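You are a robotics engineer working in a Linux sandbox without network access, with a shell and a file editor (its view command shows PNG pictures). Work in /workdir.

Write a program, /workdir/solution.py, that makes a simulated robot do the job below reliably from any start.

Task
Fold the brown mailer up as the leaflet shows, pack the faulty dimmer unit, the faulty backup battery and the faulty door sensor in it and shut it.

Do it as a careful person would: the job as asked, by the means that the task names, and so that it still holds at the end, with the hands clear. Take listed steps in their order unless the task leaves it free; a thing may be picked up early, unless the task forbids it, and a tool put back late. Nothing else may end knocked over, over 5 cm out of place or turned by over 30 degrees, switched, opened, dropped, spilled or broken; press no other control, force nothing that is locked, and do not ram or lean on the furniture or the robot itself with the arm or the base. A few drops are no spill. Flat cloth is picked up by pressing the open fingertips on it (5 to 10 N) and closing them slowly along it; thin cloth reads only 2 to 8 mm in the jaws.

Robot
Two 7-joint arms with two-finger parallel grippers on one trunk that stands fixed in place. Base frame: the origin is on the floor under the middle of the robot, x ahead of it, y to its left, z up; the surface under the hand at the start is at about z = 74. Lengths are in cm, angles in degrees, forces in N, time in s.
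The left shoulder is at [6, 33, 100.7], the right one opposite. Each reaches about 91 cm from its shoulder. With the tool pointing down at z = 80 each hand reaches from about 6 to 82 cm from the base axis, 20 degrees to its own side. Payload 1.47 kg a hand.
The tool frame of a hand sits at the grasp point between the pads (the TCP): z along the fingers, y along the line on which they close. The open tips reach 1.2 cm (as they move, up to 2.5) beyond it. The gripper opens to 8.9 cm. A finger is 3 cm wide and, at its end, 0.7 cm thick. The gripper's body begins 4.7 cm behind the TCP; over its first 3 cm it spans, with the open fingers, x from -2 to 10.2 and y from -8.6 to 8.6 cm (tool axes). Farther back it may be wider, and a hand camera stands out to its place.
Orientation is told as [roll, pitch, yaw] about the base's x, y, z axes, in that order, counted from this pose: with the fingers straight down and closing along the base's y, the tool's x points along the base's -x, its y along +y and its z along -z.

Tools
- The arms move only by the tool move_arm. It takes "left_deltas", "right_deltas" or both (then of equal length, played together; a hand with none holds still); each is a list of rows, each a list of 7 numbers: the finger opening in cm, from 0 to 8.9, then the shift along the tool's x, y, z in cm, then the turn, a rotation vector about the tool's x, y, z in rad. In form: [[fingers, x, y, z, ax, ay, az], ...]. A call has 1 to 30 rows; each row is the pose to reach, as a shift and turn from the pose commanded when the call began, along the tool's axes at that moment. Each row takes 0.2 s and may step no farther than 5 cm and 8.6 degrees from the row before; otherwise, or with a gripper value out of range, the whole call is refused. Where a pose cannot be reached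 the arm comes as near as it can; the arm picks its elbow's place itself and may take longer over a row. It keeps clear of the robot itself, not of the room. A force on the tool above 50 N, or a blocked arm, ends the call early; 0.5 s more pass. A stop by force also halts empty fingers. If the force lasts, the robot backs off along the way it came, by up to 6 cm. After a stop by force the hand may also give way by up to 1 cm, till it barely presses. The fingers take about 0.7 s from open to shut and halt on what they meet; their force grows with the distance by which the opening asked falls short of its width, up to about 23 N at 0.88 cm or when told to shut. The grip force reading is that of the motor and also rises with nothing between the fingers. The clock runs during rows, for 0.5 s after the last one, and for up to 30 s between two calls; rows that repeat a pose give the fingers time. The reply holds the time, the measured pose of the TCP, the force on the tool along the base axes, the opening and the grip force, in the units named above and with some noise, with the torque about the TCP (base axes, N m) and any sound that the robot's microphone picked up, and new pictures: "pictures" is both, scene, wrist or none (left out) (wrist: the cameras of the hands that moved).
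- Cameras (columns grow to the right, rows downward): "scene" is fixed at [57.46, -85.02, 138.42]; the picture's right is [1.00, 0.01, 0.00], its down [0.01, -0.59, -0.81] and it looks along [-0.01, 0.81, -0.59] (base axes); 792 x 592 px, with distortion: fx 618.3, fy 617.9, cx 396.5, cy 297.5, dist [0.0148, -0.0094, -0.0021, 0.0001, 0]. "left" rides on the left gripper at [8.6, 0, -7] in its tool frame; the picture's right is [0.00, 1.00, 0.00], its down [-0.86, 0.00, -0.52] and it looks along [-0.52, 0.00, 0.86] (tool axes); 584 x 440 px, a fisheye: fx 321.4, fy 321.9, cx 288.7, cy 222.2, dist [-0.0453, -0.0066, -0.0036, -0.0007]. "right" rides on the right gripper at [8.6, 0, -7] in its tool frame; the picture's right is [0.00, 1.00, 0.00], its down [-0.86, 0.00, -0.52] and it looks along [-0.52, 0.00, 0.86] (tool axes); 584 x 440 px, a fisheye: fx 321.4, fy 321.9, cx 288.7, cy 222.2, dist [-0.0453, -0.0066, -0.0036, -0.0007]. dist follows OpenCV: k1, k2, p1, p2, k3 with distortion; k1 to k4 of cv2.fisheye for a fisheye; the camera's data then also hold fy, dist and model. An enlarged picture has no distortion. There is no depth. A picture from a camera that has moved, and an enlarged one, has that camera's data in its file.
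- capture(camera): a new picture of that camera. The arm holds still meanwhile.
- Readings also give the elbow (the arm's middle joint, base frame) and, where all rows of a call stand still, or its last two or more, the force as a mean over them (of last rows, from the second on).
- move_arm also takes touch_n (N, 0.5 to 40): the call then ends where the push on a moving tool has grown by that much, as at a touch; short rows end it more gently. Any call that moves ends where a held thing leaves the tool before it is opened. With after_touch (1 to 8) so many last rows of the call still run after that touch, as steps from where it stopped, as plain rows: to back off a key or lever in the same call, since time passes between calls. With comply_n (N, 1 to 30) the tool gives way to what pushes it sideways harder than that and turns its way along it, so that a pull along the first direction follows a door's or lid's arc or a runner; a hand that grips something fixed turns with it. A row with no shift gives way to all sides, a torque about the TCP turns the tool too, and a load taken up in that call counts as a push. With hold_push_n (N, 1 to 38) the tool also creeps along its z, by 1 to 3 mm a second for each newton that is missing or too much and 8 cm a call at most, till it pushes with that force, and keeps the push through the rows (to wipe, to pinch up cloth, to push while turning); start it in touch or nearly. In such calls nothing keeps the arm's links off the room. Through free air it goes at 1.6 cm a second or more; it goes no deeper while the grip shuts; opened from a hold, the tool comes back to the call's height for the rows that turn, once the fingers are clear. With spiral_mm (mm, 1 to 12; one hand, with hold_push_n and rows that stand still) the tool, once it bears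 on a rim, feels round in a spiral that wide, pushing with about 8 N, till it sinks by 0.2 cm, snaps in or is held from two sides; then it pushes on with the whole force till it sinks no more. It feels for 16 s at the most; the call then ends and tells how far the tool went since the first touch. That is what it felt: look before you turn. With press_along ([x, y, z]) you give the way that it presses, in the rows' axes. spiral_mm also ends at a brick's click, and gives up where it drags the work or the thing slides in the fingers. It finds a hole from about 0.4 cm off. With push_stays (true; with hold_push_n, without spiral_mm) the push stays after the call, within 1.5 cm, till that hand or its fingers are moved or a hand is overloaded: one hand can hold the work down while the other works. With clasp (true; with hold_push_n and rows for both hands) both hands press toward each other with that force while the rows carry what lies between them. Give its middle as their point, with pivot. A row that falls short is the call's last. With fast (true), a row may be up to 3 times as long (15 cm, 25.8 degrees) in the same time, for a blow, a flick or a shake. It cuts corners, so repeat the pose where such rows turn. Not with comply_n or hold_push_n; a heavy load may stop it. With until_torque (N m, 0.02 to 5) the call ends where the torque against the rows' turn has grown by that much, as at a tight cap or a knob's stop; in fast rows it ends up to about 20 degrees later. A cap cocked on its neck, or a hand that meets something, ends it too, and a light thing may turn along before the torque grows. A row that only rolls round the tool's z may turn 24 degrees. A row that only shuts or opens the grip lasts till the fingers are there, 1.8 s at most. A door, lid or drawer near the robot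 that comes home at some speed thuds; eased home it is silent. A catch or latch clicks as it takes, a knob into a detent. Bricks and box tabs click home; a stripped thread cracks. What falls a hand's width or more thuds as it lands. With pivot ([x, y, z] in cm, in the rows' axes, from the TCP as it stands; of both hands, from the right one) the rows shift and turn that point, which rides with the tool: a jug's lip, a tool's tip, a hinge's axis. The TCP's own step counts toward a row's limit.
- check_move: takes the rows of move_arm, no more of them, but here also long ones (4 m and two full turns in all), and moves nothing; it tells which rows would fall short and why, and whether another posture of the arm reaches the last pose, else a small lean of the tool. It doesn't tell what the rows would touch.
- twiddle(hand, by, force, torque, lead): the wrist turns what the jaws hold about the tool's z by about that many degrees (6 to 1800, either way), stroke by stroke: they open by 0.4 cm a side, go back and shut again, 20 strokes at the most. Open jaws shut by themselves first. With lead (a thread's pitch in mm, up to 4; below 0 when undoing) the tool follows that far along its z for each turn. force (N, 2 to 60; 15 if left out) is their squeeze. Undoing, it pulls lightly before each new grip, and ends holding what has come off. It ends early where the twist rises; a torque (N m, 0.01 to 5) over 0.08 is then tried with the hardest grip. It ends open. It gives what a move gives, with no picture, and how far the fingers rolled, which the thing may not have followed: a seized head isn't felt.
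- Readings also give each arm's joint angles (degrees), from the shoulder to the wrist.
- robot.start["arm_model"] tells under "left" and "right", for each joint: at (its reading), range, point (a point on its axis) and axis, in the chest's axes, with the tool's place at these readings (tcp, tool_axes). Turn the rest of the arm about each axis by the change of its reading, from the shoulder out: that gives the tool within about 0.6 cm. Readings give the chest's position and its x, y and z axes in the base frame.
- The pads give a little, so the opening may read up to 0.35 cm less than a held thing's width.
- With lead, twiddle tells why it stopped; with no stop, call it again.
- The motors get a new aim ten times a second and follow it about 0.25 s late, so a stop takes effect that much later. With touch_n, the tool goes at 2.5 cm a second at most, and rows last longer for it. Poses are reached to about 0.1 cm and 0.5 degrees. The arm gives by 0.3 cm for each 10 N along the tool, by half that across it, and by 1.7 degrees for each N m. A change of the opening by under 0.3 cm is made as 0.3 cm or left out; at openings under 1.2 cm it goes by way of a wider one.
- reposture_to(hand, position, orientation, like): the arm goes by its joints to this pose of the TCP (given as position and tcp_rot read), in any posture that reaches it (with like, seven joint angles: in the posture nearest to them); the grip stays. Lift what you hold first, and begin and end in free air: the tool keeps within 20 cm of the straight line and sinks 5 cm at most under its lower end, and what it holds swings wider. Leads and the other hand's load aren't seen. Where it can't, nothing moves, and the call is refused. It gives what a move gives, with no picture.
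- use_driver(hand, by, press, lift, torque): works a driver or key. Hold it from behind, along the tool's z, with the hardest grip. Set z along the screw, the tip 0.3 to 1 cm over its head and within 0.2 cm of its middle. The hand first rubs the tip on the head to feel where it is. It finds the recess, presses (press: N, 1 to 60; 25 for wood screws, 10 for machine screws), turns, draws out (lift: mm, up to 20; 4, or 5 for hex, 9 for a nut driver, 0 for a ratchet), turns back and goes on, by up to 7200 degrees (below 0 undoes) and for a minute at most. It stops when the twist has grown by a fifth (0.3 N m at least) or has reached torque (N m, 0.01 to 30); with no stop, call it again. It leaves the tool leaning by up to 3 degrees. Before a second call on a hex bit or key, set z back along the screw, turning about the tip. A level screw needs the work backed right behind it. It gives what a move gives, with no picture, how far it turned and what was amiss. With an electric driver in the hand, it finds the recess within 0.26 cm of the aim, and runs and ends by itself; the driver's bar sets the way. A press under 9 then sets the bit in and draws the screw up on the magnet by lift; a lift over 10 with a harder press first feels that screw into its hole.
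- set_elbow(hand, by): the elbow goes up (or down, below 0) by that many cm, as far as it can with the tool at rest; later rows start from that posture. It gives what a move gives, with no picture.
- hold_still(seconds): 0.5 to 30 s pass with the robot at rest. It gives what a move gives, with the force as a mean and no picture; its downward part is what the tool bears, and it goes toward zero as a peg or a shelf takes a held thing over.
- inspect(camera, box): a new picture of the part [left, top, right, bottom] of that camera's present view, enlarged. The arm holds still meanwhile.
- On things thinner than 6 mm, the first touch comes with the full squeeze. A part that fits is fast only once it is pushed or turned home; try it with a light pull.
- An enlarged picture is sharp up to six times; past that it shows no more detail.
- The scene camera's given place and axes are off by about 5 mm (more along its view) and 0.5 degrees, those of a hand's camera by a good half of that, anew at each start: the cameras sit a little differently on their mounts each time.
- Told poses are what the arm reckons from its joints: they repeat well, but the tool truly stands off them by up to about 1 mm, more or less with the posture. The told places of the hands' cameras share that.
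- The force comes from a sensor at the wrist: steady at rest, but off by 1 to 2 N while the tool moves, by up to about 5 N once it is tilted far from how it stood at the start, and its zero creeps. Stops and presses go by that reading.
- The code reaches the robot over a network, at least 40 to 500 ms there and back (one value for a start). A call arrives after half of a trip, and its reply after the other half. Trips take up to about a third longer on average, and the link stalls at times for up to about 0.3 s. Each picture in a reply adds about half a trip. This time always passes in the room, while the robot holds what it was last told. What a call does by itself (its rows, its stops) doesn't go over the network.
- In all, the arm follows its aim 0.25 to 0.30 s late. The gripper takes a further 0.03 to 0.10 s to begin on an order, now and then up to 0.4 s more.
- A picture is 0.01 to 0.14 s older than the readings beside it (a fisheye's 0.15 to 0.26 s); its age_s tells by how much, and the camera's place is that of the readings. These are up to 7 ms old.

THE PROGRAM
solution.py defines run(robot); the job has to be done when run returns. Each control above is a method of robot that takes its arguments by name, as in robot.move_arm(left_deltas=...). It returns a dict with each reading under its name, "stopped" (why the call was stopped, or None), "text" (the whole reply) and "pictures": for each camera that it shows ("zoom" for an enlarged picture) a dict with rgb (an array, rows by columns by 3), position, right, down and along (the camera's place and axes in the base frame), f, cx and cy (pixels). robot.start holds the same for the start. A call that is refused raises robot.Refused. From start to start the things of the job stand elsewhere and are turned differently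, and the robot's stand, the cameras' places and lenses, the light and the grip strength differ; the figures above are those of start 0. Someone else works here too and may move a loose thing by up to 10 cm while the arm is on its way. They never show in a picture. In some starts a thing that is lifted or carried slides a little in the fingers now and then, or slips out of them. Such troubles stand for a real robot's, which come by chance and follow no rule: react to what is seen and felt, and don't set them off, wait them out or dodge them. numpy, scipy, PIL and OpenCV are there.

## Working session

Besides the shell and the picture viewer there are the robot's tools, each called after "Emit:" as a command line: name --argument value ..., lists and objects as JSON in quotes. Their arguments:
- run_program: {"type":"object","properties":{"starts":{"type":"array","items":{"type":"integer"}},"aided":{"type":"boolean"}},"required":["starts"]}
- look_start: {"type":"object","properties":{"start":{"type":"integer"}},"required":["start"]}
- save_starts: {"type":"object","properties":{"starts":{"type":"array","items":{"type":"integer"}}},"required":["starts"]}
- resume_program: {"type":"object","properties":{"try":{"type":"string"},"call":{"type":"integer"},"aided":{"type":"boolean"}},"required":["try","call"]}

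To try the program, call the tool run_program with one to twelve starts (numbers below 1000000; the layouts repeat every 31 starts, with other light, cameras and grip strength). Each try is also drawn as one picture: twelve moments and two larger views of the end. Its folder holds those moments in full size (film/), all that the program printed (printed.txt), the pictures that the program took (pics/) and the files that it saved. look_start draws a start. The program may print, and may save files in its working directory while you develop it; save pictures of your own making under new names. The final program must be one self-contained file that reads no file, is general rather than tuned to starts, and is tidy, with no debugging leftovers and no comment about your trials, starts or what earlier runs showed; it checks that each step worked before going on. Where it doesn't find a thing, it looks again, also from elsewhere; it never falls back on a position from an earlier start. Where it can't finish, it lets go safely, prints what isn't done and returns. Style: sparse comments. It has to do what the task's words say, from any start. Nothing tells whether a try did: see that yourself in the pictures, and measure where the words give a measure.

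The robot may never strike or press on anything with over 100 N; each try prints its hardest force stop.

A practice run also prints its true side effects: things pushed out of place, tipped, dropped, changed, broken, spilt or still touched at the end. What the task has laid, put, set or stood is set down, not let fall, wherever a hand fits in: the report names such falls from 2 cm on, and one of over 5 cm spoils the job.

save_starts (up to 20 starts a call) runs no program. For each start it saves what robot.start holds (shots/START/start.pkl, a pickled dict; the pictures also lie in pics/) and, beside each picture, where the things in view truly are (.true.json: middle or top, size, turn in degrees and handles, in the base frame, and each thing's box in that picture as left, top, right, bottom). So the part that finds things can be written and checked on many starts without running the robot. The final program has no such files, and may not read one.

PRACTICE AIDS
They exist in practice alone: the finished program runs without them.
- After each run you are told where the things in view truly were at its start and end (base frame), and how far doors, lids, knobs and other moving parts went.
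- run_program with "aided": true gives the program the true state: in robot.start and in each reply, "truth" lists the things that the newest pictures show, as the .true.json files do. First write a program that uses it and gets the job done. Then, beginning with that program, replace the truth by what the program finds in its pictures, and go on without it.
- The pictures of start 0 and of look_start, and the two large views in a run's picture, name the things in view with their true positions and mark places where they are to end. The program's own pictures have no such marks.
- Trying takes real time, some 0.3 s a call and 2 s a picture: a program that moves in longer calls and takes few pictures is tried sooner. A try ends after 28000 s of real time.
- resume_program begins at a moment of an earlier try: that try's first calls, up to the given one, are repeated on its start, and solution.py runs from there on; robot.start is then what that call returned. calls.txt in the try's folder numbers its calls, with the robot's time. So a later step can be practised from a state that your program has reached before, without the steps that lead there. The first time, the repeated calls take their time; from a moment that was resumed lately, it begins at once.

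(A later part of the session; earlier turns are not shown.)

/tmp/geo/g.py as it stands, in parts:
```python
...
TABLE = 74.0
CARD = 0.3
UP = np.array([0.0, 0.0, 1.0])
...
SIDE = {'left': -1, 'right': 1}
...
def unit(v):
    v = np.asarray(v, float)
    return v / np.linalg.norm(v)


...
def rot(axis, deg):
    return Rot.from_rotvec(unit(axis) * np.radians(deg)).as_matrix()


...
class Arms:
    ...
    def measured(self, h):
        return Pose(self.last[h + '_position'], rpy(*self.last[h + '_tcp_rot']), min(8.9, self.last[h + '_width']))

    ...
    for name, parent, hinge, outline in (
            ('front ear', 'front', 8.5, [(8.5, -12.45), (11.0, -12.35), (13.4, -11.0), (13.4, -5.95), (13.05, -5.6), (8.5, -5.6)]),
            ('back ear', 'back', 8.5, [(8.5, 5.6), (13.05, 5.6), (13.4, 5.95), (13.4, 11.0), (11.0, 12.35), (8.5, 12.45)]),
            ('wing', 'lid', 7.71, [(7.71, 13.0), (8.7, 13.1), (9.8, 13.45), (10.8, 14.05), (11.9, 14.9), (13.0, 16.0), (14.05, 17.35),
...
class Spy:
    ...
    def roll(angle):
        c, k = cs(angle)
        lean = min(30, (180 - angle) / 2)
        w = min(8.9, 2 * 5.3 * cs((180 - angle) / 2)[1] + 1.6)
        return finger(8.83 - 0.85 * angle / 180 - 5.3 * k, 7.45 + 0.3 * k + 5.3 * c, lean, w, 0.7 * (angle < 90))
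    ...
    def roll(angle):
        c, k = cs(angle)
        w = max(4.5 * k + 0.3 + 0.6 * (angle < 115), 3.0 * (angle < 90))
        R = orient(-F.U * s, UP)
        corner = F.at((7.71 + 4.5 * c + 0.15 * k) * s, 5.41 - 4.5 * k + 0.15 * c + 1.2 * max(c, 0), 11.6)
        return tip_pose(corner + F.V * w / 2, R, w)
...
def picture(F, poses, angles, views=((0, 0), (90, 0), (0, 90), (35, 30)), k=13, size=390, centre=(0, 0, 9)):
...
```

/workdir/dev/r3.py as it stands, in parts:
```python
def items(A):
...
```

View /workdir/v/a.png

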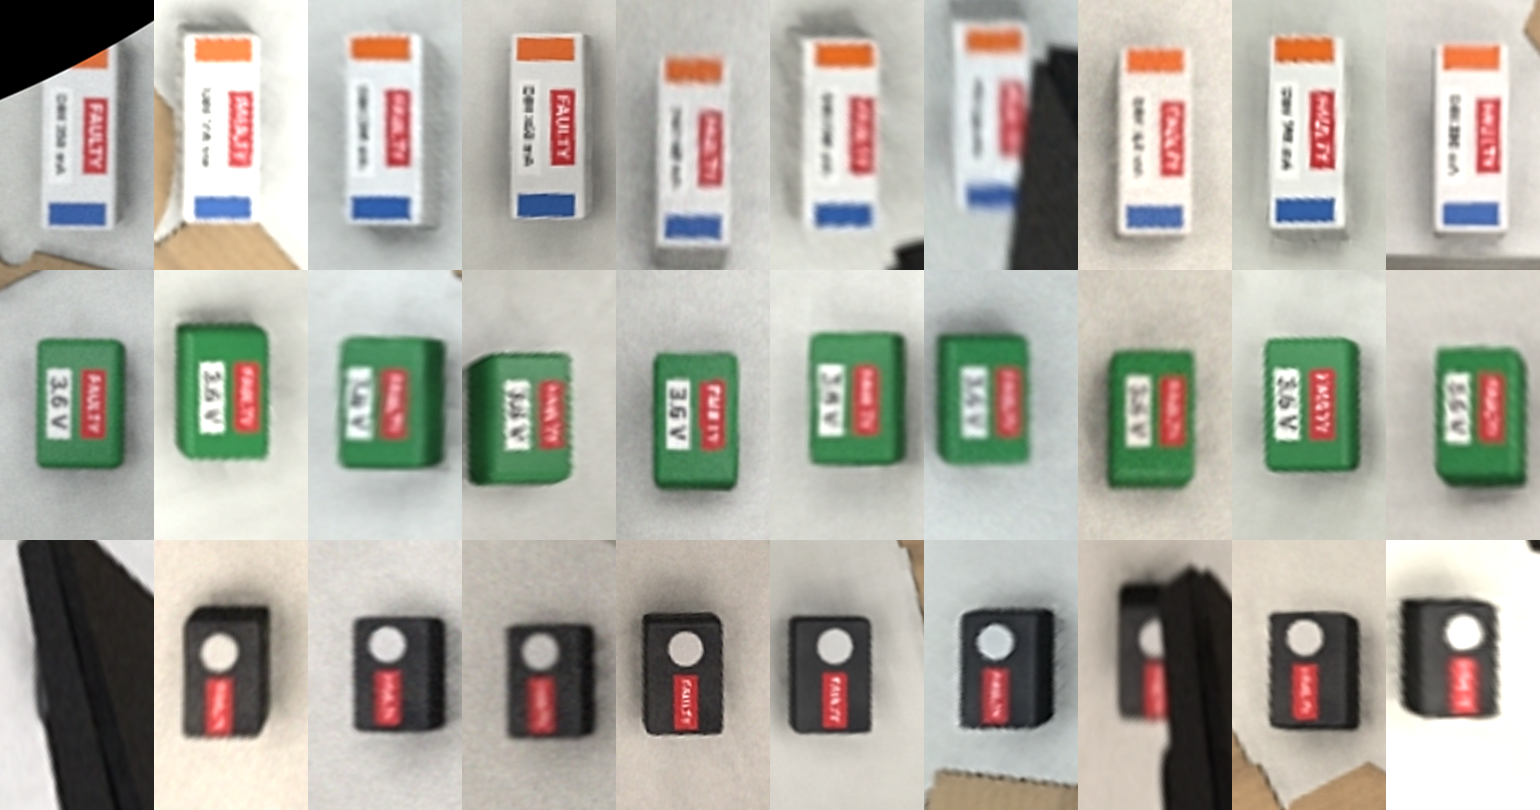

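```bash
cd /workdir; cat > dev/see.py <<'EOF'


def mirrored(half):
    return half + [(-u, v) for u, v in half[::-1]]


def oblong(u, v, length, width):
    return [(u + a * length / 2, v + b * width / 2) for a, b in ((1, -1), (1, 1), (-1, 1), (-1, -1))]


class Thing:
    """Flat coloured parts, hinged on one another. A state is a dict of x, y, z, yaw and crease angles."""

    def __init__(self, step):
        self.step, self.parts = step, {}

    def add(self, name, outline, colour='card', heights=(0, CARD), parent=None, hinge=(0, 0), axis=(1, 0)):
        corners, rim, out = np.array(outline, float), [], []
        for a, b in zip(corners, np.roll(corners, -1, 0)):
            n = max(1, round(np.linalg.norm(b - a) / self.step))
            rim += [a + (b - a) * (k + 0.5) / n for k in range(n)]
            out += [unit([b[1] - a[1], a[0] - b[0], 0])] * n
        level = lambda points: np.c_[points, np.full(len(points), np.mean(heights))]
        self.parts[name] = dict(parent=parent, hinge=np.array([*hinge, CARD / 2]), axis=[*axis, 0], corners=level(corners), rim=level(rim),
                                out=np.array(out), half=np.ptp(heights) / 2, colour=COLOURS.index(colour))
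        self.colour = np.concatenate([[p['colour']] * len(p['rim']) for p in self.parts.values()])
        self.part = np.concatenate([[k] * len(p['rim']) for k, p in self.parts.items()])
        return self

    def placed(self, state):
        at = {None: (rot(UP, state['yaw']), np.array([state['x'], state['y'], TABLE + state.get('z', 0)]))}
        for name, p in self.parts.items():
            (R, t), Q = at[p['parent']], rot(p['axis'], state.get(name, 0))
            at[name] = R @ Q, R @ (p['hinge'] - Q @ p['hinge']) + t
        return at

    def rims(self, state):
        """Points along all edges, their outward directions, and the way from each to the part's upper face."""
        at = self.placed(state)
        rows = [(p['rim'] @ at[k][0].T + at[k][1], p['out'] @ at[k][0].T, np.tile(at[k][0][:, 2] * p['half'], (len(p['rim']), 1)))
                for k, p in self.parts.items()]
        return [np.vstack(column) for column in zip(*rows)]

    def borders(self, state):
        at, t = self.placed(state), np.linspace(0, 1, 4, endpoint=False)[:, None]
        for k, p in self.parts.items():
            corners = p['corners'] @ at[k][0].T + at[k][1]
            yield p['colour'], (corners[:, None] * (1 - t) + np.roll(corners, -1, 0)[:, None] * t).reshape(-1, 3)


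COLOURS = ('card', 'red', 'orange', 'blue', 'green', 'black')
MAILER = Thing(0.7)
MAILER.add('base', mirrored([(8.83, -5.41), (8.83, 5.41)]))
MAILER.add('front', mirrored([(8.5, -12.6), (8.5, -5.41)]), parent='base', hinge=(0, -5.41), axis=(-1, 0))
MAILER.add('back', mirrored([(8.5, 5.41), (8.5, 12.71)]), parent='base', hinge=(0, 5.41))
MAILER.add('lid', mirrored([(7.71, 12.71), (7.71, 23.18)]), parent='back', hinge=(0, 12.71))
MAILER.add('tuck', mirrored([(7.3, 23.18), (7.3, 27.8), (7.05, 28.8), (6.3, 29.55), (5.3, 29.8)]), parent='lid', hinge=(0, 23.18))
for hand, sign in SIDE.items():
    for part, parent, outline in (
            ('front ear', 'front', [(8.5, -12.45), (11.0, -12.35), (13.4, -11.0), (13.4, -5.95), (13.05, -5.6), (8.5, -5.6)]),
            ('back ear', 'back', [(8.5, 5.6), (13.05, 5.6), (13.4, 5.95), (13.4, 11.0), (11.0, 12.35), (8.5, 12.45)]),
            ('wing', 'lid', [(7.71, 13.0), (8.7, 13.1), (9.8, 13.45), (10.8, 14.05), (11.9, 14.9), (13.0, 16.0), (14.05, 17.35),
                             (14.05, 20.2), (7.71, 22.45)]),
            ('outer', 'base', [(8.83, -5.5), (16.12, -5.5), (16.12, 5.5), (8.83, 5.5)]),
            ('top', hand + ' outer', [(16.12, -5.1), (16.81, -5.1), (16.81, 5.1), (16.12, 5.1)]),
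            ('inner', hand + ' top', [(16.81, -5.1), (24.05, -4.85), (24.05, 4.85), (16.81, 5.1)])):
        MAILER.add(f'{hand} {part}', [(u * sign, v) for u, v in outline[::sign]], parent=parent, hinge=(outline[0][0] * sign, 0), axis=(0, -sign))

SIZE = {'battery': (7.0, 4.6, 1.7), 'sensor': (6.2, 4.2, 1.6), 'dimmer': (10.0, 4.0, 1.8)}
ITEMS = {
    'battery': Thing(0.7).add('body', oblong(0, 0, 7.0, 4.6), 'green', (0.1, 1.6)).add('label', oblong(0, 0.65, 3.6, 1.3), 'red', (1.7, 1.7)),
    'sensor': Thing(0.7).add('body', oblong(0, 0, 6.2, 4.2), 'black', (0.1, 1.5)).add('label', oblong(1.4, 0, 2.8, 1.3), 'red', (1.6, 1.6)),
    'dimmer': Thing(0.5).add('in', oblong(-4.1, 0, 1.2, 2.9), 'orange', (1.8, 1.8)).add('out', oblong(4.1, 0, 1.2, 2.9), 'blue', (1.8, 1.8))
                        .add('label', oblong(0, 0.85, 4.0, 1.25), 'red', (1.8, 1.8))}


def sample(image, at):
    flat = np.nan_to_num(at, nan=-9).astype(np.float32).reshape(-1, 2)
    padded = np.resize(flat, (len(flat) // 1024 + 1, 1024, 2))
    values = cv2.remap(image, padded, None, cv2.INTER_LINEAR, borderValue=np.nan)
    return values.ravel()[:len(flat)].reshape(at.shape[:-1])


class View:
    """One picture, as a map for each colour; mounts holds the known errors of the cameras' places."""

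    def __init__(self, name, picture, mounts):
        self.name, self.lens, self.mounts = name, picture, mounts
        self.place = np.array(picture['position'], float)
        self.axes = np.array([picture[k] for k in ('right', 'down', 'along')], float)
        rgb = cv2.GaussianBlur(np.asarray(picture['rgb'], np.float32), (0, 0), 0.6)
        some = rgb[::3, ::3].reshape(-1, 3)
        grey = some[(np.ptp(some, axis=1) < 0.2 * some.max(1)) & (some.min(1) > 40)]
        white = np.median(grey[grey.sum(1) >= np.median(grey.sum(1))], 0) if len(grey) else 150
        r, g, b = np.moveaxis(rgb / white, 2, 0)
        self.light = (r + g + b) / 3
        ramp = lambda value, low, high: np.clip((value - low) / (high - low), 0, 1).astype(np.float32)
        total, hue = r + g + b + 0.15, (r - g) / np.maximum(r - b, 0.02)
        warm = (r - b) / total
        self.maps = [ramp(warm, 0.02, 0.105) * ramp(hue, 0.1, 0.25) * ramp(hue, 0.9, 0.7) * ramp(warm, 0.4, 0.33),
                     ramp((r - g) / total, 0.05, 0.25) * ramp(hue, 0.75, 0.9),
                     ramp(warm, 0.08, 0.3) * ramp(hue, 0.85, 0.72),
                     ramp(-warm, 0.03, 0.2),
                     ramp((g - (r + b) / 2) / total, 0.02, 0.14),
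                     ramp(np.maximum(r, g), 0.65, 0.35)]

    def pixels(self, points, trial=None):
        error = np.array([(trial or {}).get((self.name, k), self.mounts.get((self.name, k), 0)) for k in range(6)])
        local = (points - self.place) @ self.axes.T - error[:3]
        x, y, z = np.moveaxis(local + np.cross(local, np.radians(error[3:])), -1, 0)
        k = self.lens.get('dist')
        if self.lens.get('model') == 'fisheye':
            r = np.hypot(x, y) + 1e-9
            t = np.arctan2(r, z)
            scale = np.where(t < 1.0, t * np.polyval([*k[::-1], 1], t * t) / r, np.nan)
            a, b = x * scale, y * scale
        else:
            z = np.where(z > 0.7 * np.hypot(x, y), z, np.nan)
            a, b = x / z, y / z
            if k is not None:
                r = a * a + b * b
                scale = 1 + r * (k[0] + r * (k[1] + r * k[4]))
                a, b = a * scale + 2 * k[2] * a * b + k[3] * (r + 2 * a * a), b * scale + k[2] * (r + 2 * b * b) + 2 * k[3] * a * b
        return np.stack([self.lens['cx'] + self.lens['f'] * a, self.lens['cy'] + self.lens.get('fy', self.lens['f']) * b], -1)

    def outline(self, thing, state):
        """The edge points that should border on another colour here: index, face, pixel, outward direction, cm a pixel."""
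        points, out, half = thing.rims(state)
        along = np.cross(half + 1e-6 * UP, out)
        middle = self.pixels(points, state)
        tangent = self.pixels(points + 0.05 * along / np.linalg.norm(along, axis=1)[:, None], state) - middle
        length = np.linalg.norm(tangent, axis=1)
        normal = tangent[:, ::-1] * [1, -1] / length[:, None]
        gain = lambda shift: ((self.pixels(points + shift, state) - middle) * normal).sum(1)
        normal *= np.sign(gain(0.05 * out))[:, None]
        face = np.sign(gain(half))
        pixel = self.pixels(points + half * np.nan_to_num(face)[:, None], state)
        scale = np.linalg.norm(points - self.place, axis=1) / self.lens['f']
        covered = np.zeros((len(COLOURS), *self.light.shape), np.float32)
        for colour, border in thing.borders(state):
            border = self.pixels(border, state)
            border = border[np.isfinite(border[:, 0])]
            if len(border) > 2:
                cv2.fillPoly(covered[colour], [np.round(border * 16).astype(np.int32)], 1.0, shift=4)
        free = length * scale > 0.012
        for colour in set(thing.colour):
            mine = thing.colour == colour
            for step in (2.5, 4.5):
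                free[mine] &= sample(covered[colour], (pixel + normal * step)[mine]) < 0.1
        index = np.flatnonzero(free)
        return index, face[index], pixel[index], normal[index], scale[index]

    def edges(self, thing, state, window):
        """Where the outline really is, within a window in cm; also how many of its points lie in the picture."""
        index, face, pixel, normal, scale = self.outline(thing, state)
        if not len(index):
            return (index, face, pixel, normal, scale), 0
        reach = int(min(60, window / scale.min())) + 1
        steps = np.arange(-reach - 3, reach + 4)
        profile = np.zeros((len(index), len(steps)))
        for colour in set(thing.colour):
            mine = thing.colour[index] == colour
            profile[mine] = sample(self.maps[colour], pixel[mine, None] + normal[mine, None] * steps[:, None])
        spans = np.lib.stride_tricks.sliding_window_view(profile, 7, axis=1)
        inside, outside = spans[..., :2].mean(2), spans[..., 5:].mean(2)
        away = np.abs(steps[3:-3]) * scale[:, None] / window
        merit = np.nan_to_num(spans[..., :3].mean(2) - spans[..., 4:].mean(2)) - 0.25 * away - (away > 1)
        rows, best = np.arange(len(index)), merit.argmax(1)
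        inside, outside = inside[rows, best], outside[rows, best]
        good = (inside - outside > 0.5) & (merit[rows, best] > 0.15)
        offset = steps[3:-3][best] - 2.5 + (spans[rows, best, 1:6].sum(1) - 5 * outside) / np.maximum(inside - outside, 0.5)
        return tuple(a[good] for a in (index, face, pixel + normal * offset[:, None], normal, scale)), len(index)


def fit(thing, views, guess, spread, windows=(2.0, 1.3, 0.8, 0.5, 0.4)):
    """Adjust the entries named in spread till the outlines match. Gives the state, the share that matches and each entry's doubt."""
    state, keys = dict(guess), list(spread)
    prior = np.array([1 / spread[k] ** 2 for k in keys])

    def misfit(trial):
        points, _, half = thing.rims(trial)
        return np.concatenate([((v.pixels(points[i] + half[i] * face[:, None], trial) - pixel) * normal).sum(1) * scale
                               for v, ((i, face, pixel, normal, scale), _) in zip(views, found)])
    for window in windows:
        found = [v.edges(thing, state, window) for v in views]
        r = misfit(state)
        J = np.nan_to_num(np.column_stack([(misfit({**state, k: state.get(k, 0) + 0.02}) - r) / 0.02 for k in keys]))
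        r, step = np.nan_to_num(r, nan=9), np.zeros(len(keys))
        moved = np.array([state.get(k, 0) - guess.get(k, 0) for k in keys])
        for softness in (0.6, 0.4, 0.25, 0.25):
            weight = 16 / (1 + ((r + J @ step) / (softness * window + 0.05)) ** 2) ** 2
            H = J.T * weight @ J + np.diag(prior)
            step = -np.linalg.solve(H, J.T @ (weight * r) + prior * moved)
        state.update({k: state.get(k, 0) + d for k, d in zip(keys, step)})
    share = (np.abs(r + J @ step) < 0.25).sum() / max(20, sum(n for _, n in found))
    return state, share, dict(zip(keys, np.sqrt(np.diag(np.linalg.inv(H)))))


def scan(thing, views, state, places, yaws, margin):
    """The place and yaw, out of these, at which the colours change best across the thing's outline."""
    points, out, _ = thing.rims(dict(state, x=0, y=0, yaw=0))
    places = np.c_[places, np.zeros(len(places))]
    chosen = [v.outline(thing, state)[0] for v in views] if len(yaws) < 40 else []
    index = np.unique(np.concatenate(chosen)) if chosen else np.flatnonzero(exposed(thing, state))
    index = index[::max(1, len(index) // 90)]
    best = (-1, state)
    for yaw in yaws:
        pair = np.stack([points[index] - out[index] * margin, points[index] + out[index] * margin]) @ rot(UP, yaw).T
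        score = np.zeros(len(places))
        for view in views:
            pixels = view.pixels(pair[:, None] + places[None, :, None])
            for colour in set(thing.colour):
                inner, outer = sample(view.maps[colour], pixels[:, :, thing.colour[index] == colour])
                score += np.nansum(inner - outer, axis=1) / len(index)
        k = score.argmax()
        if score[k] > best[0]:
            best = score[k], dict(state, x=places[k, 0], y=places[k, 1], yaw=yaw)
    return best


def exposed(thing, state):
    above = View('above', dict(position=[state['x'], state['y'], TABLE + 200], right=[0, -1, 0], down=[-1, 0, 0], along=-UP,
                               f=1000, cx=200, cy=200, rgb=np.zeros((400, 400, 3))), {})
    return np.isin(np.arange(len(thing.colour)), above.outline(thing, state)[0])


def grid(x, y, dx, dy, step):
    return np.mgrid[x - dx:x + dx + 1e-6:step, y - dy:y + dy + 1e-6:step].reshape(2, -1).T
EOF
cat > dev/t.sh <<'EOF'
#!/bin/bash
# run a perception script (stdin) with the dev files loaded
mkdir -p /tmp/see; cd /tmp/see; (cd /workdir/dev; cat lib.py see.py ${FILES} tools.py; cat) > g.py; python3 g.py "$@"
EOF
chmod +x dev/t.sh
cat > dev/tools.py <<'EOF'


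import sys, json, glob, time, pickle
np.set_printoptions(precision=2, suppress=True, linewidth=170)


def load(png):
    p = json.load(open(png[:-4] + '.json'))
    for k in ('position', 'right', 'down', 'along'):
        p[k] = np.array(p[k], float)
    p['rgb'] = cv2.imread(png)[:, :, ::-1].copy()
    return p


def things(n):
    T = {}
    for f in glob.glob(f'/workdir/shots/{n}/pics/*.true.json'):
        j = json.load(open(f)); j = j if isinstance(j, list) else j.get('things', j.get('truth'))
        for t in j:
            T[t['name']] = t
    return T


def start_views(n, mounts):
    return [View(c, load(f'/workdir/shots/{n}/pics/000_{c}.png'), mounts) for c in ('scene', 'left', 'right')]


def pic_view(f, mounts):
    n = f.split('_')[-1][:-4]
    return View(n, load(f), mounts)


def draw(v, thing, state, window=0.4, k=1.0, crop=True):
    im = np.clip(v.lens['rgb'][:, :, ::-1] * 1.25, 0, 255).astype(np.uint8)
    im = cv2.resize(im, None, fx=k, fy=k, interpolation=cv2.INTER_CUBIC)
    q = lambda p: (int(round((p[0] + 0.5) * k - 0.5)), int(round((p[1] + 0.5) * k - 0.5)))
    o = v.outline(thing, state)
    for p in o[2]:
        cv2.circle(im, q(p), 1, (255, 0, 0), -1)
    for p in v.edges(thing, state, window)[0][2]:
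        cv2.circle(im, q(p), 1, (0, 0, 255), -1)
    return im


def sheet(ims, cols, w, out='/workdir/v/a.png'):
    ims = [cv2.resize(i, (w, int(w * 0.75)), interpolation=cv2.INTER_AREA) for i in ims]
    ims += [ims[0] * 0] * (-len(ims) % cols)
    cv2.imwrite(out, np.vstack([np.hstack(ims[i:i + cols]) for i in range(0, len(ims), cols)]))


wrap = lambda a, p=360: (a + p / 2) % p - p / 2
EOF
dev/t.sh <<'EOF'
ims=[]
for n in range(0,40):
    t0=time.time(); V=start_views(n,{})
    sc,s=scan(MAILER,V,dict(x=60,y=0,yaw=0),grid(60,-3,20,26,2),np.arange(0,360,6),1.5)
    t1=time.time()
    s2,share,d=fit(MAILER,V,s,dict(x=3,y=3,yaw=6))
    sp=dict(x=3,y=3,yaw=6); sp.update({(c,k):(0.8 if c=='scene' else 0.35) if k<3 else (0.5 if c=='scene' else 0.35) for c in('scene','left','right') for k in range(6)})
    s3,share3,d3=fit(MAILER,V,s,sp)
    b=things(n)['brown mailer']
    e=lambda s:np.array([s['x']-b['centre'][0],s['y']-b['centre'][1],wrap(s['yaw']-b['yaw'])])
    print(n,round(sc,2),e(s),e(s2),round(share,2),e(s3),round(share3,2),f'{t1-t0:.1f} {time.time()-t1:.1f}')
    if n in (2,14): ims+=[draw(v,MAILER,s3) for v in V]
sheet(ims,3,528)
EOF
```

```text
0 2.39 [0.6 0.  1. ] [-0.02  0.82  0.3 ] 0.45 [ 0.09  0.12 -0.04] 0.92 1.8 0.2
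1 1.91 [-1.4 -0.7  3. ] [ 0.06  0.11 -0.24] 0.48 [ 0.24 -0.04 -0.3 ] 0.92 1.8 0.2
2 2.5 [-0.8 -0.9 -1. ] [ 0.03 -0.2  -0.81] 0.62 [ 0.19 -0.21 -0.64] 0.9 1.8 0.2
3 2.14 [-0.8  0.5  0. ] [ 0.08 -0.6  -0.  ] 0.46 [-0.26 -0.14 -0.16] 0.91 1.7 0.2
4 2.45 [0.7 0.  1. ] [ 0.16 -0.46 -0.14] 0.4 [-0.1  -0.23 -0.13] 0.92 1.8 0.2
5 2.42 [-0.5  0.1 -2. ] [-0.81  0.1  -0.03] 0.43 [-0.22 -0.17 -0.11] 0.82 1.8 0.2
6 2.56 [-0.3  0.1 -1. ] [ 0.29 -0.18 -0.81] 0.5 [ 0.3  -0.17 -0.15] 0.9 1.7 0.2
7 2.17 [ 0.2 -1.1 -1. ] [-0.23 -0.29  0.37] 0.67 [ 0.17 -0.47  0.23] 0.91 1.7 0.2
8 2.31 [ 0.6  0.7 -2. ] [-0.24  0.17  0.18] 0.68 [ 0.04 -0.2   0.23] 0.94 1.7 0.2
9 2.27 [-1.  -0.8  2. ] [-0.04  0.05  0.35] 0.49 [ 0.21 -0.05  0.25] 0.92 1.8 0.2
10 2.39 [-1.3  0.5 -1. ] [-0.32 -0.36  0.4 ] 0.61 [-0.35 -0.25  0.01] 0.93 1.9 0.2
11 2.27 [ 0.  -0.4  2. ] [0.02 0.19 0.41] 0.36 [ 0.21 -0.    0.44] 0.83 1.8 0.2
12 2.45 [ 0.6 -1.1  1. ] [-0.03 -0.29  0.23] 0.68 [ 0.19 -0.49 -0.09] 0.92 1.8 0.2
13 2.37 [-0.3  1.1  0. ] [-0.3  -0.25 -0.35] 0.49 [-0.13 -0.04 -0.36] 0.93 1.8 0.2
14 2.26 [ 0.5 -0.1  0. ] [-0.3  -0.01 -0.05] 0.63 [-0.2  -0.09 -0.08] 0.95 1.7 0.2
15 2.07 [ 0.1 -1.1  2. ] [-0.36 -0.31 -0.37] 0.45 [-0.15 -0.39  0.1 ] 0.91 1.9 0.2
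16 2.27 [-0.2  0.7  3. ] [-0.19 -0.14 -0.18] 0.66 [ 0.05  0.07 -0.05] 0.94 1.7 0.2
17 2.28 [-0.3  0.4  1. ] [-0.25  0.04 -0.13] 0.45 [-0.35 -0.12 -0.46] 0.83 1.8 0.2
18 2.19 [ 0.6 -0.4 -3. ] [ 0.27 -0.02 -1.24] 0.27 [ 0.42 -0.01 -0.74] 0.88 1.8 0.2
19 2.59 [-1.4 -1.  -1. ] [-0.5  -0.29 -0.07] 0.66 [-0.2  -0.09 -0.05] 0.96 1.9 0.2
20 2.42 [-0.8 -0.7  1. ] [-0.16 -0.27  0.09] 0.53 [ 0.14 -0.32 -0.21] 0.9 1.8 0.2
21 2.28 [ 1.4 -0.1  2. ] [ 0.12 -0.16 -0.22] 0.61 [ 0.13 -0.13 -0.26] 0.94 1.7 0.2
22 2.5 [-0.4  0.6  2. ] [-0.36  0.13  0.23] 0.3 [ 0.24 -0.12 -0.05] 0.93 1.8 0.2
23 2.47 [ 0.7 -0.2  0. ] [-0.26 -0.07  0.35] 0.38 [0.16 0.05 0.23] 0.9 1.8 0.2
24 2.57 [ 0.8 -0.2  0. ] [-0.07  0.48  0.2 ] 0.67 [0.23 0.17 0.3 ] 0.92 1.7 0.2
25 1.67 [-0.7 -0.3  2. ] [-0.55 -0.31  0.5 ] 0.58 [-0.27 -0.51  0.39] 0.94 1.7 0.2
26 2.55 [-0.4  0.3  0. ] [ 0.21 -0.27  0.44] 0.6 [ 0.03 -0.07  0.48] 0.88 1.8 0.2
27 2.1 [ 0.4 -0.4  3. ] [-0.03 -0.13 -0.38] 0.55 [ 0.02 -0.12 -0.36] 0.92 1.8 0.2
28 2.59 [-0.4  0.9 -2. ] [-0.39  0.47  0.16] 0.58 [-0.13 -0.03  0.17] 0.9 1.7 0.2
29 2.59 [ 0.7 -0.2 -1. ] [0.08 0.11 0.23] 0.59 [ 0.42 -0.05  0.33] 0.89 1.7 0.2
30 2.67 [ 0.1 -0.8 -2. ] [ 0.08 -0.33  0.33] 0.6 [ 0.2  -0.29  0.29] 0.94 1.6 0.2
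31 2.51 [0.6 0.  1. ] [ 0.34 -0.31 -0.19] 0.42 [ 0.32 -0.11 -0.04] 0.9 1.7 0.2
32 2.12 [ 0.6 -0.7 -3. ] [ 0.1  -0.34 -0.08] 0.47 [0.11 0.09 0.09] 0.87 1.8 0.2
33 2.34 [-0.8  1.1 -1. ] [-0.24  0.03 -0.44] 0.52 [ 0.19  0.1  -0.49] 0.89 1.8 0.2
34 2.35 [-0.8 -1.5  0. ] [ 0.09 -0.53 -0.31] 0.84 [ 0.1  -0.4  -0.36] 0.91 1.7 0.2
35 2.36 [0.7 0.  1. ] [-0.09 -0.06 -0.73] 0.47 [ 0.01 -0.02 -0.07] 0.92 1.7 0.2
36 2.36 [-0.5  0.1 -2. ] [-0.05 -0.31 -0.03] 0.52 [-0.19 -0.35  0.05] 0.92 1.8 0.2
37 2.19 [-0.3  0.1 -1. ] [ 0.05 -0.3  -0.19] 0.51 [ 0.24 -0.06 -0.3 ] 0.91 1.8 0.2
38 2.23 [ 0.2 -1.1 -1. ] [0.36 0.5  0.25] 0.59 [ 0.51 -0.53  0.12] 0.92 1.8 0.2
39 2.65 [ 0.6  0.7 -2. ] [-0.1  -0.1   0.02] 0.69 [ 0.05  0.   -0.04] 0.96 1.9 0.2
```

View /workdir/v/a.png

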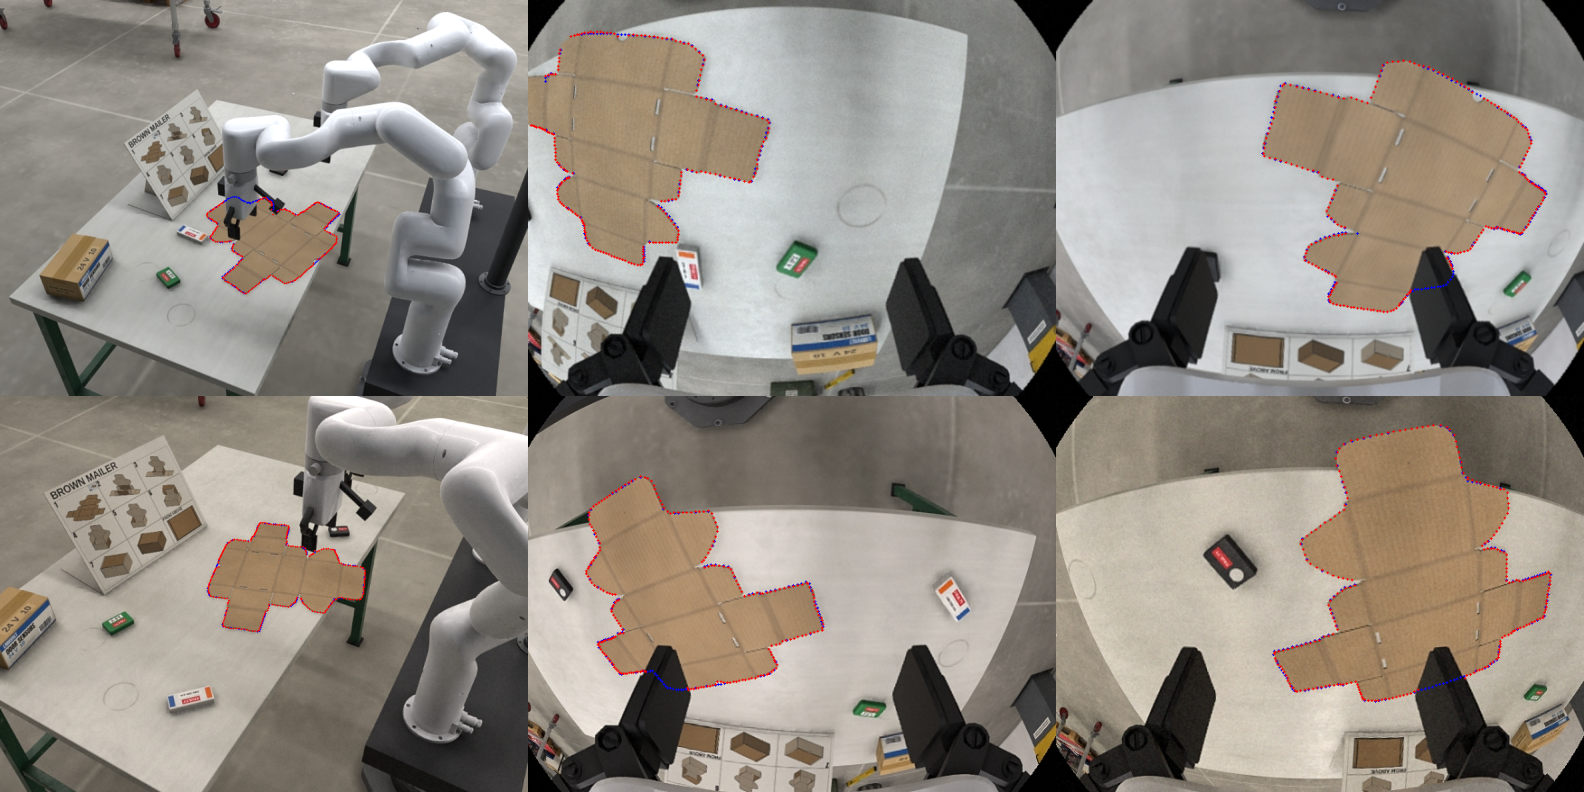

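```bash
cd /workdir
dev/t.sh <<'EOF'
acc={}; bias=[]
for n in range(0,40):
    V=start_views(n,{}); b=things(n)['brown mailer']
    s=dict(x=b['centre'][0],y=b['centre'][1],yaw=b['yaw'])
    sp=dict(x=3,y=3,yaw=6); sp.update({(c,k):(0.8 if c=='scene' else 0.35) if k<3 else (0.5 if c=='scene' else 0.35) for c in('scene','left','right') for k in range(6)})
    s3,share3,d3=fit(MAILER,V,s,sp)
    bias.append([*(rot(UP,s['yaw']).T@[s3['x']-s['x'],s3['y']-s['y'],0])[:2],*[s3[c,k] for c in('scene','left','right') for k in range(6)]])
    P,O,Hh=MAILER.rims(s3)
    for v in V[1:]:
        (i,face,pix,nor,sc),_=v.edges(MAILER,s3,0.6)
        X=P[i]+Hh[i]*face[:,None]; p0=v.pixels(X,s3); g=((v.pixels(X+0.1*O[i],s3)-p0)*nor).sum(1)/0.1
        off=((pix-p0)*nor).sum(1)/g
        for a,o,gg in zip(i,off,g):
            if gg>6: acc.setdefault(a,[]).append(o)
print(np.mean(bias,0)); print(np.std(bias,0))
P,O,_=MAILER.rims(dict(x=0,y=0,yaw=0))
for part in MAILER.parts:
    if part.startswith('left'): continue
    row=[]
    for a in sorted(acc):
        if MAILER.part[a]==part and P[a,0]>0 and len(acc[a])>5:
            m=np.argmin(np.linalg.norm(P-P[a]*[-1,1,1],axis=1)+np.linalg.norm(O-O[a]*[-1,1,1],axis=1))
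            o=np.median(acc[a]+acc.get(m,[])); q=P[a]+O[a]*o
            row.append(f'({q[0]:.2f},{q[1]:.2f}){o:+.2f}')
    print(part,' '.join(row))
EOF
```

```text
[ 0.02  0.06 -0.08  0.28 -0.02  0.16 -0.   -0.06  0.11  0.1  -0.08 -0.14 -0.04 -0.08 -0.1   0.05 -0.17 -0.15  0.06  0.04]
[0.2  0.24 0.32 0.32 0.59 0.27 0.19 0.25 0.13 0.16 0.23 0.16 0.15 0.15 0.14 0.13 0.24 0.14 0.14 0.11]
base 
front (0.35,-11.79)-0.81 (1.06,-12.48)-0.12 (1.77,-12.65)+0.05 (2.48,-12.66)+0.06 (3.19,-12.66)+0.06 (3.90,-12.66)+0.06 (4.60,-12.66)+0.06 (5.31,-12.66)+0.06 (6.02,-12.66)+0.06 (6.73,-12.66)+0.06 (7.44,-12.66)+0.06 (8.15,-12.65)+0.05
back 
lid (7.75,22.83)+0.04
tuck (7.26,23.51)-0.04 (7.23,24.17)-0.07 (7.26,24.83)-0.04 (7.25,25.49)-0.05 (7.25,26.15)-0.05 (7.26,26.81)-0.04 (7.26,27.47)-0.04 (7.13,28.29)-0.04 (6.82,28.95)-0.06 (6.46,29.34)-0.04 (5.81,29.72)+0.04 (4.95,29.85)+0.05 (4.24,29.87)+0.07 (3.53,29.86)+0.06 (2.83,29.86)+0.06 (2.12,29.85)+0.05 (1.41,29.86)+0.06 (0.71,29.87)+0.07
right front ear (8.81,-12.46)+0.03 (9.44,-12.40)-0.01 (10.06,-12.37)-0.02 (10.69,-12.32)-0.04 (11.28,-12.14)-0.04 (11.88,-11.81)-0.04 (12.48,-11.46)-0.05 (13.07,-11.12)-0.05 (13.43,-10.64)+0.03 (13.44,-9.92)+0.04 (13.44,-9.20)+0.04 (13.45,-8.47)+0.05 (13.44,-7.75)+0.04 (13.44,-7.03)+0.04 (13.42,-6.31)+0.02
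right back ear (13.40,6.31)-0.00 (13.43,7.03)+0.03 (13.43,7.75)+0.03 (13.43,8.47)+0.03 (13.43,9.20)+0.03 (13.43,9.92)+0.03 (13.42,10.64)+0.02 (13.06,11.09)-0.09 (12.46,11.43)-0.09 (11.86,11.77)-0.09 (11.26,12.11)-0.08 (10.68,12.27)-0.09 (10.06,12.32)-0.07 (9.44,12.36)-0.05
right wing (8.96,13.23)-0.04 (9.51,13.42)-0.06 (10.03,13.64)-0.05 (10.53,13.93)-0.03 (11.06,14.28)-0.02 (11.60,14.72)-0.04 (12.14,15.21)-0.05 (12.69,15.76)-0.05 (13.23,16.36)-0.04 (13.76,17.03)-0.03 (14.03,17.71)-0.02 (14.06,18.42)+0.01 (14.06,19.13)+0.01 (14.05,19.84)-0.00 (13.73,20.31)+0.00 (13.10,20.55)+0.01 (12.47,20.78)+0.01 (11.84,21.01)+0.03 (11.20,21.23)+0.02 (10.57,21.46)+0.03 (9.94,21.69)+0.03 (9.31,21.92)+0.04 (8.67,22.14)+0.03 (8.04,22.39)+0.05
right outer (13.57,-5.47)-0.03 (14.30,-5.46)-0.04 (15.03,-5.46)-0.04 (15.76,-5.45)-0.05 (16.21,5.16)+0.09 (15.76,5.46)-0.04 (15.03,5.47)-0.03 (14.30,5.47)-0.03 (13.57,5.49)-0.01
right top (16.46,-5.08)-0.02 (16.46,5.07)-0.03
right inner (17.17,-5.02)-0.07 (17.89,-5.00)-0.06 (18.62,-4.98)-0.06 (19.34,-4.95)-0.06 (20.07,-4.92)-0.07 (20.79,-4.89)-0.07 (21.51,-4.85)-0.08 (22.24,-4.83)-0.08 (22.96,-4.80)-0.08 (23.68,-4.76)-0.11 (23.91,-4.50)-0.14 (24.07,-3.81)+0.02 (24.18,-3.12)+0.13 (24.17,-2.42)+0.12 (23.98,-1.73)-0.07 (23.91,-1.04)-0.14 (23.91,-0.35)-0.14 (23.90,0.35)-0.15 (23.90,1.04)-0.15 (24.00,1.73)-0.05 (24.15,2.42)+0.10 (24.16,3.12)+0.11 (24.03,3.81)-0.02 (23.88,4.50)-0.17 (23.68,4.77)-0.09 (22.96,4.82)-0.07 (22.24,4.85)-0.06 (21.51,4.88)-0.06 (20.79,4.91)-0.05 (20.07,4.93)-0.06 (19.34,4.96)-0.05 (18.62,4.99)-0.05 (17.89,5.01)-0.05 (17.17,5.03)-0.06
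```

```bash
cd /workdir; python3 - <<'EOF'
p='dev/see.py'; s=open(p).read()
s=s.replace("[(8.5, -12.6), (8.5, -5.41)]","[(8.5, -12.65), (8.5, -5.41)]")
s=s.replace("[(7.3, 23.18), (7.3, 27.8), (7.05, 28.8), (6.3, 29.55), (5.3, 29.8)]","[(7.26, 23.18), (7.26, 27.8), (7.0, 28.8), (6.25, 29.55), (5.3, 29.85)]")
s=s.replace("[(8.5, -12.45), (11.0, -12.35), (13.4, -11.0), (13.4, -5.95), (13.05, -5.6), (8.5, -5.6)]","[(8.5, -12.45), (11.0, -12.3), (13.43, -10.9), (13.43, -5.95), (13.05, -5.6), (8.5, -5.6)]")
s=s.replace("[(8.5, 5.6), (13.05, 5.6), (13.4, 5.95), (13.4, 11.0), (11.0, 12.35), (8.5, 12.45)]","[(8.5, 5.6), (13.05, 5.6), (13.43, 5.95), (13.43, 10.9), (11.0, 12.3), (8.5, 12.45)]")
s=s.replace("[(16.12, -5.1), (16.81, -5.1), (16.81, 5.1), (16.12, 5.1)]","[(16.12, -5.07), (16.81, -5.07), (16.81, 5.07), (16.12, 5.07)]")
s=s.replace("[(16.81, -5.1), (24.05, -4.85), (24.05, 4.85), (16.81, 5.1)]","[(16.81, -5.05), (24.0, -4.77), (24.0, 4.77), (16.81, 5.05)]")
s=s.replace("[(8.83, -5.5), (16.12, -5.5), (16.12, 5.5), (8.83, 5.5)]","[(8.83, -5.47), (16.12, -5.47), (16.12, 5.47), (8.83, 5.47)]")
s+='''

def find_item(name, view, places, z=0.0):
    """The item's state in this view, found by its red label among these places, or None."""
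    thing, best = ITEMS[name], (0.5, None)
    red = sample(view.maps[1], view.pixels(np.c_[places, np.full(len(places), TABLE + z + SIZE[name][2])]))
    spots = places[np.nan_to_num(red) > 0.5]
    for _ in range(8):
        if len(spots) < 4:
            break
        spot = spots[np.linalg.norm(spots - spots[0], axis=1) < 4].mean(0)
        spots = spots[np.linalg.norm(spots - spot, axis=1) > 3]
        score, state = scan(thing, [view], dict(x=spot[0], y=spot[1], z=z, yaw=0), grid(*spot, 2.1, 2.1, 0.7), np.arange(0, 360, 9), 0.6)
        if score > 0.25:
            state, share, _ = fit(thing, [view], state, dict(x=1, y=1, yaw=10), (1.0, 0.7, 0.5, 0.4))
            if share > best[0]:
                best = share, dict(state, share=share)
    return best[1]
'''
open(p,'w').write(s)
EOF
dev/t.sh <<'EOF'
FULL={'dimmer':'faulty dimmer unit','battery':'faulty backup battery','sensor':'faulty door sensor'}
E={k:[] for k in FULL}; acc={k:{} for k in FULL}
t0=time.time()
for n in range(0,40):
    M={}; V=start_views(n,M); T=things(n); b=T['brown mailer']
    s=dict(x=b['centre'][0],y=b['centre'][1],yaw=b['yaw'])
    sp=dict(x=.05,y=.05,yaw=.3); sp.update({(c,k):(0.8 if c=='scene' else 0.35) if k<3 else (0.5 if c=='scene' else 0.35) for c in('scene','left','right') for k in range(6)})
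    s3,_,_=fit(MAILER,V,s,sp); M.update({k:v for k,v in s3.items() if isinstance(k,tuple)})
    line=f'{n}'
    for k in FULL:
        t=T[FULL[k]]; line+=' |'
        for v in V:
            r=find_item(k,v,grid(65,5,30,60,0.5))
            if r is None: line+='  -- '; continue
            e=np.r_[(rot(UP,t['yaw']).T@[r['x']-t['centre'][0],r['y']-t['centre'][1],0])[:2],wrap(r['yaw']-t['yaw'],180)]
            bad=np.abs(e[:2]).max()>0.8 or abs(e[2])>6
            line+=f" {r['share']:.2f}"+(f'!{e}' if bad else '')
            if not bad and v.name!='scene':
                E[k].append(e)
                for part,p in ITEMS[k].parts.items(): pass
                P,O,Hh=ITEMS[k].rims(r)
                (i,face,pix,nor,sc),_=v.edges(ITEMS[k],r,0.6)
                X=P[i]+Hh[i]*face[:,None]; p0=v.pixels(X); g=((v.pixels(X+0.1*O[i])-p0)*nor).sum(1)/0.1
                O0=ITEMS[k].rims(dict(x=0,y=0,yaw=0))[1]
                for a,o in zip(i,((pix-p0)*nor).sum(1)/g): acc[k].setdefault((str(ITEMS[k].part[a]),*O0[a][:2].round().astype(int).tolist()),[]).append(o)
    print(line)
print(time.time()-t0)
for k in E: print(k,len(E[k]),np.mean(E[k],0),np.std(E[k],0),{a:round(float(np.median(b)),2) for a,b in sorted(acc[k].items())})
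EOF
```

```text
0 | 0.73 1.00 0.77 |  --   --   --  | 0.95  --  0.86
1 |  --  0.95 0.94 |  --  0.79 0.58 | 0.88  --   -- 
2 | 0.75 0.85  --  |  --  0.52  --  |  --   --   -- 
3 | 0.71 1.00 0.52 |  --  0.60  --  | 0.95  --  0.81
4 | 0.77 1.00 0.87 |  --  0.62  --  | 0.95  --  0.93
5 | 0.96 0.81  --  | 0.60 0.54  --  |  --  0.60 0.71
6 | 1.00 1.00  --  | 0.56 0.62  --  |  --   --  0.95
7 | 1.00  --   --  | 0.60  --   --  | 0.88  --  0.74
8 | 0.73 1.00 0.81 | 0.54 0.58 0.54 | 0.93  --  0.83
9 | 1.00 1.00  --  | 0.71  --   --  | 0.81 0.55 0.81
10 | 0.87 0.90 0.94 |  --  0.56  --  | 0.95 0.86 0.74
11 | 1.00 1.00  --  | 0.75 0.58  --  | 0.79  --   -- 
12 | 0.75 1.00 0.81 |  --  0.54 0.62 | 0.95  --  0.90
13 | 1.00 0.98 0.85 | 0.62  --   --  | 0.90 0.60![-0.05  0.07  6.95] 0.69
14 | 0.98 1.00  --  |  --   --   --  | 0.52 0.88 0.95
15 | 1.00 0.98  --  | 0.75 0.75  --  | 0.86  --  0.95
16 | 1.00 1.00 0.80 | 0.69 0.67 0.54 | 0.81 0.76 0.95
17 | 0.88 0.98  --  |  --  0.67 0.51 | 0.95 0.76 0.95
18 | 1.00 1.00 0.52 | 0.58  --   --  | 0.64![ 0.1  -0.09 -6.27] 0.59 0.79
19 | 0.62 0.85  --  | 0.58  --   --  | 0.90 0.55 0.60
20 | 1.00 0.79  --  | 0.79 0.60 0.56 | 0.86  --  0.86
21 |  --  0.98 0.79 | 0.54 0.75 0.54 | 0.95 0.64 0.93
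22 | 1.00 0.96 0.88 | 0.52 0.58  --  | 0.95 0.57 0.64
23 |  --  0.96 0.58 | 0.58 0.54  --  | 0.98  --  0.83
24 |  --  1.00  --  | 0.56 0.75 0.54 | 0.95 0.68 0.86
25 | 1.00  --   --  | 0.60  --   --  | 0.95  --  1.00
26 | 0.98 1.00  --  | 0.73 0.79  --  | 0.67 0.86 0.93
27 | 0.90 0.92  --  |  --   --   --  | 0.62  --   -- 
28 | 1.00 1.00  --  | 0.58 0.54 0.54 | 0.81 0.62 0.90
29 | 0.96 0.98 1.00 | 0.62  --   --  | 0.79 0.60 0.79
30 | 1.00 0.90 0.87 | 0.58  --   --  | 0.93 0.69 0.93
31 | 0.75 1.00 0.79 |  --   --   --  | 0.93  --  0.69
32 | 1.00 1.00 0.92 | 0.65 0.52  --  | 0.69 0.69  -- 
33 | 0.87 0.85  --  | 0.54 0.54  --  |  --   --  0.71
34 | 1.00 0.94 0.58 | 0.54  --   --  | 0.86  --  0.93
35 | 1.00 1.00 0.79 | 0.60 0.58  --  | 0.57 0.81 0.88
36 | 0.98 0.87 0.87 | 0.58 0.54  --  | 0.55 0.57 0.83
37 |  --  1.00  --  |  --  0.60  --  | 0.93 0.57 0.90
38 |  --   --  0.60 |  --   --  0.52 | 0.81  --  0.76
39 | 0.96 1.00 0.96 | 0.58 0.52 0.56 | 0.93 0.60 0.88
38.50317025184631
dimmer 59 [ 0.    0.04 -0.05] [0.14 0.14 0.73] {('in', -1, 0): -0.04, ('in', 0, -1): -0.01, ('in', 0, 1): -0.08, ('in', 1, 0): -0.1, ('label', -1, 0): -0.07, ('label', 0, -1): -0.04, ('label', 0, 1): -0.0, ('label', 1, 0): -0.08, ('out', -1, 0): -0.04, ('out', 0, -1): 0.04, ('out', 0, 1): -0.02, ('out', 1, 0): -0.01}
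battery 37 [-0.09  0.32  0.16] [0.28 0.15 0.6 ] {('body', -1, 0): -0.23, ('body', 0, -1): -0.0, ('body', 0, 1): -0.49, ('body', 1, 0): -0.09, ('label', -1, 0): -0.14, ('label', 0, -1): -0.1, ('label', 0, 1): -0.12, ('label', 1, 0): -0.08}
sensor 55 [-0.06  0.01 -0.12] [0.13 0.13 2.5 ] {('body', -1, 0): -0.2, ('body', 0, -1): -0.14, ('body', 0, 1): -0.12, ('body', 1, 0): -0.06, ('label', -1, 0): 0.26, ('label', 0, -1): 0.14, ('label', 0, 1): 0.12, ('label', 1, 0): 0.0}
```

```bash
cd /workdir; sed -i 's/oblong(0, 0.65, 3.6, 1.3)/oblong(0, 0.85, 3.5, 1.2)/; s/oblong(1.4, 0, 2.8, 1.3)/oblong(1.25, 0, 3.0, 1.45)/' dev/see.py; dev/t.sh <<'EOF'
ims=[]
for k,n,c in (('battery',0,1),('battery',14,1),('battery',27,1),('battery',31,0),('sensor',1,2),('sensor',11,2),('sensor',27,2),('sensor',13,1)):
    V=start_views(n,{}); t=[x for kk,x in things(n).items() if k in kk][0]; v=V[c]
    s=dict(x=t['centre'][0],y=t['centre'][1],yaw=t['yaw'])
    r,share=max((fit(ITEMS[k],[v],dict(s,yaw=s['yaw']+d),dict(x=1,y=1,yaw=10),(1.3,1,.7,.5,.4))[:2] for d in (0,180)),key=lambda a:a[1])
    print(k,n,share,r['yaw']-s['yaw'],v.rgb if 0 else '')
    q=v.pixels(np.array([s['x'],s['y'],75.])).astype(int); a,b=max(0,q[1]-36),max(0,q[0]-48)
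    ims.append(draw(v,ITEMS[k],r,k=4)[4*a:4*a+288,4*b:4*b+384])
    m=np.dstack([v.maps[5],v.maps[4],v.maps[1]]); ims.append(cv2.resize((m*255).astype(np.uint8)[a:a+72,b:b+96],None,fx=4,fy=4,interpolation=cv2.INTER_NEAREST))
sheet(ims,4,384)
EOF
```

```text
battery 0 0.0 0.0 
battery 14 0.4375 0.9312568457123689 
battery 27 0.4791666666666667 -0.4829355305731511 
battery 31 0.3958333333333333 0.03212782309183959 
sensor 1 0.21428571428571427 4.3174448392453115 
sensor 11 0.14285714285714285 2.9361546720618747 
sensor 27 0.23809523809523808 0.1440034663069838 
sensor 13 0.5476190476190477 -2.2308840949023363 
```

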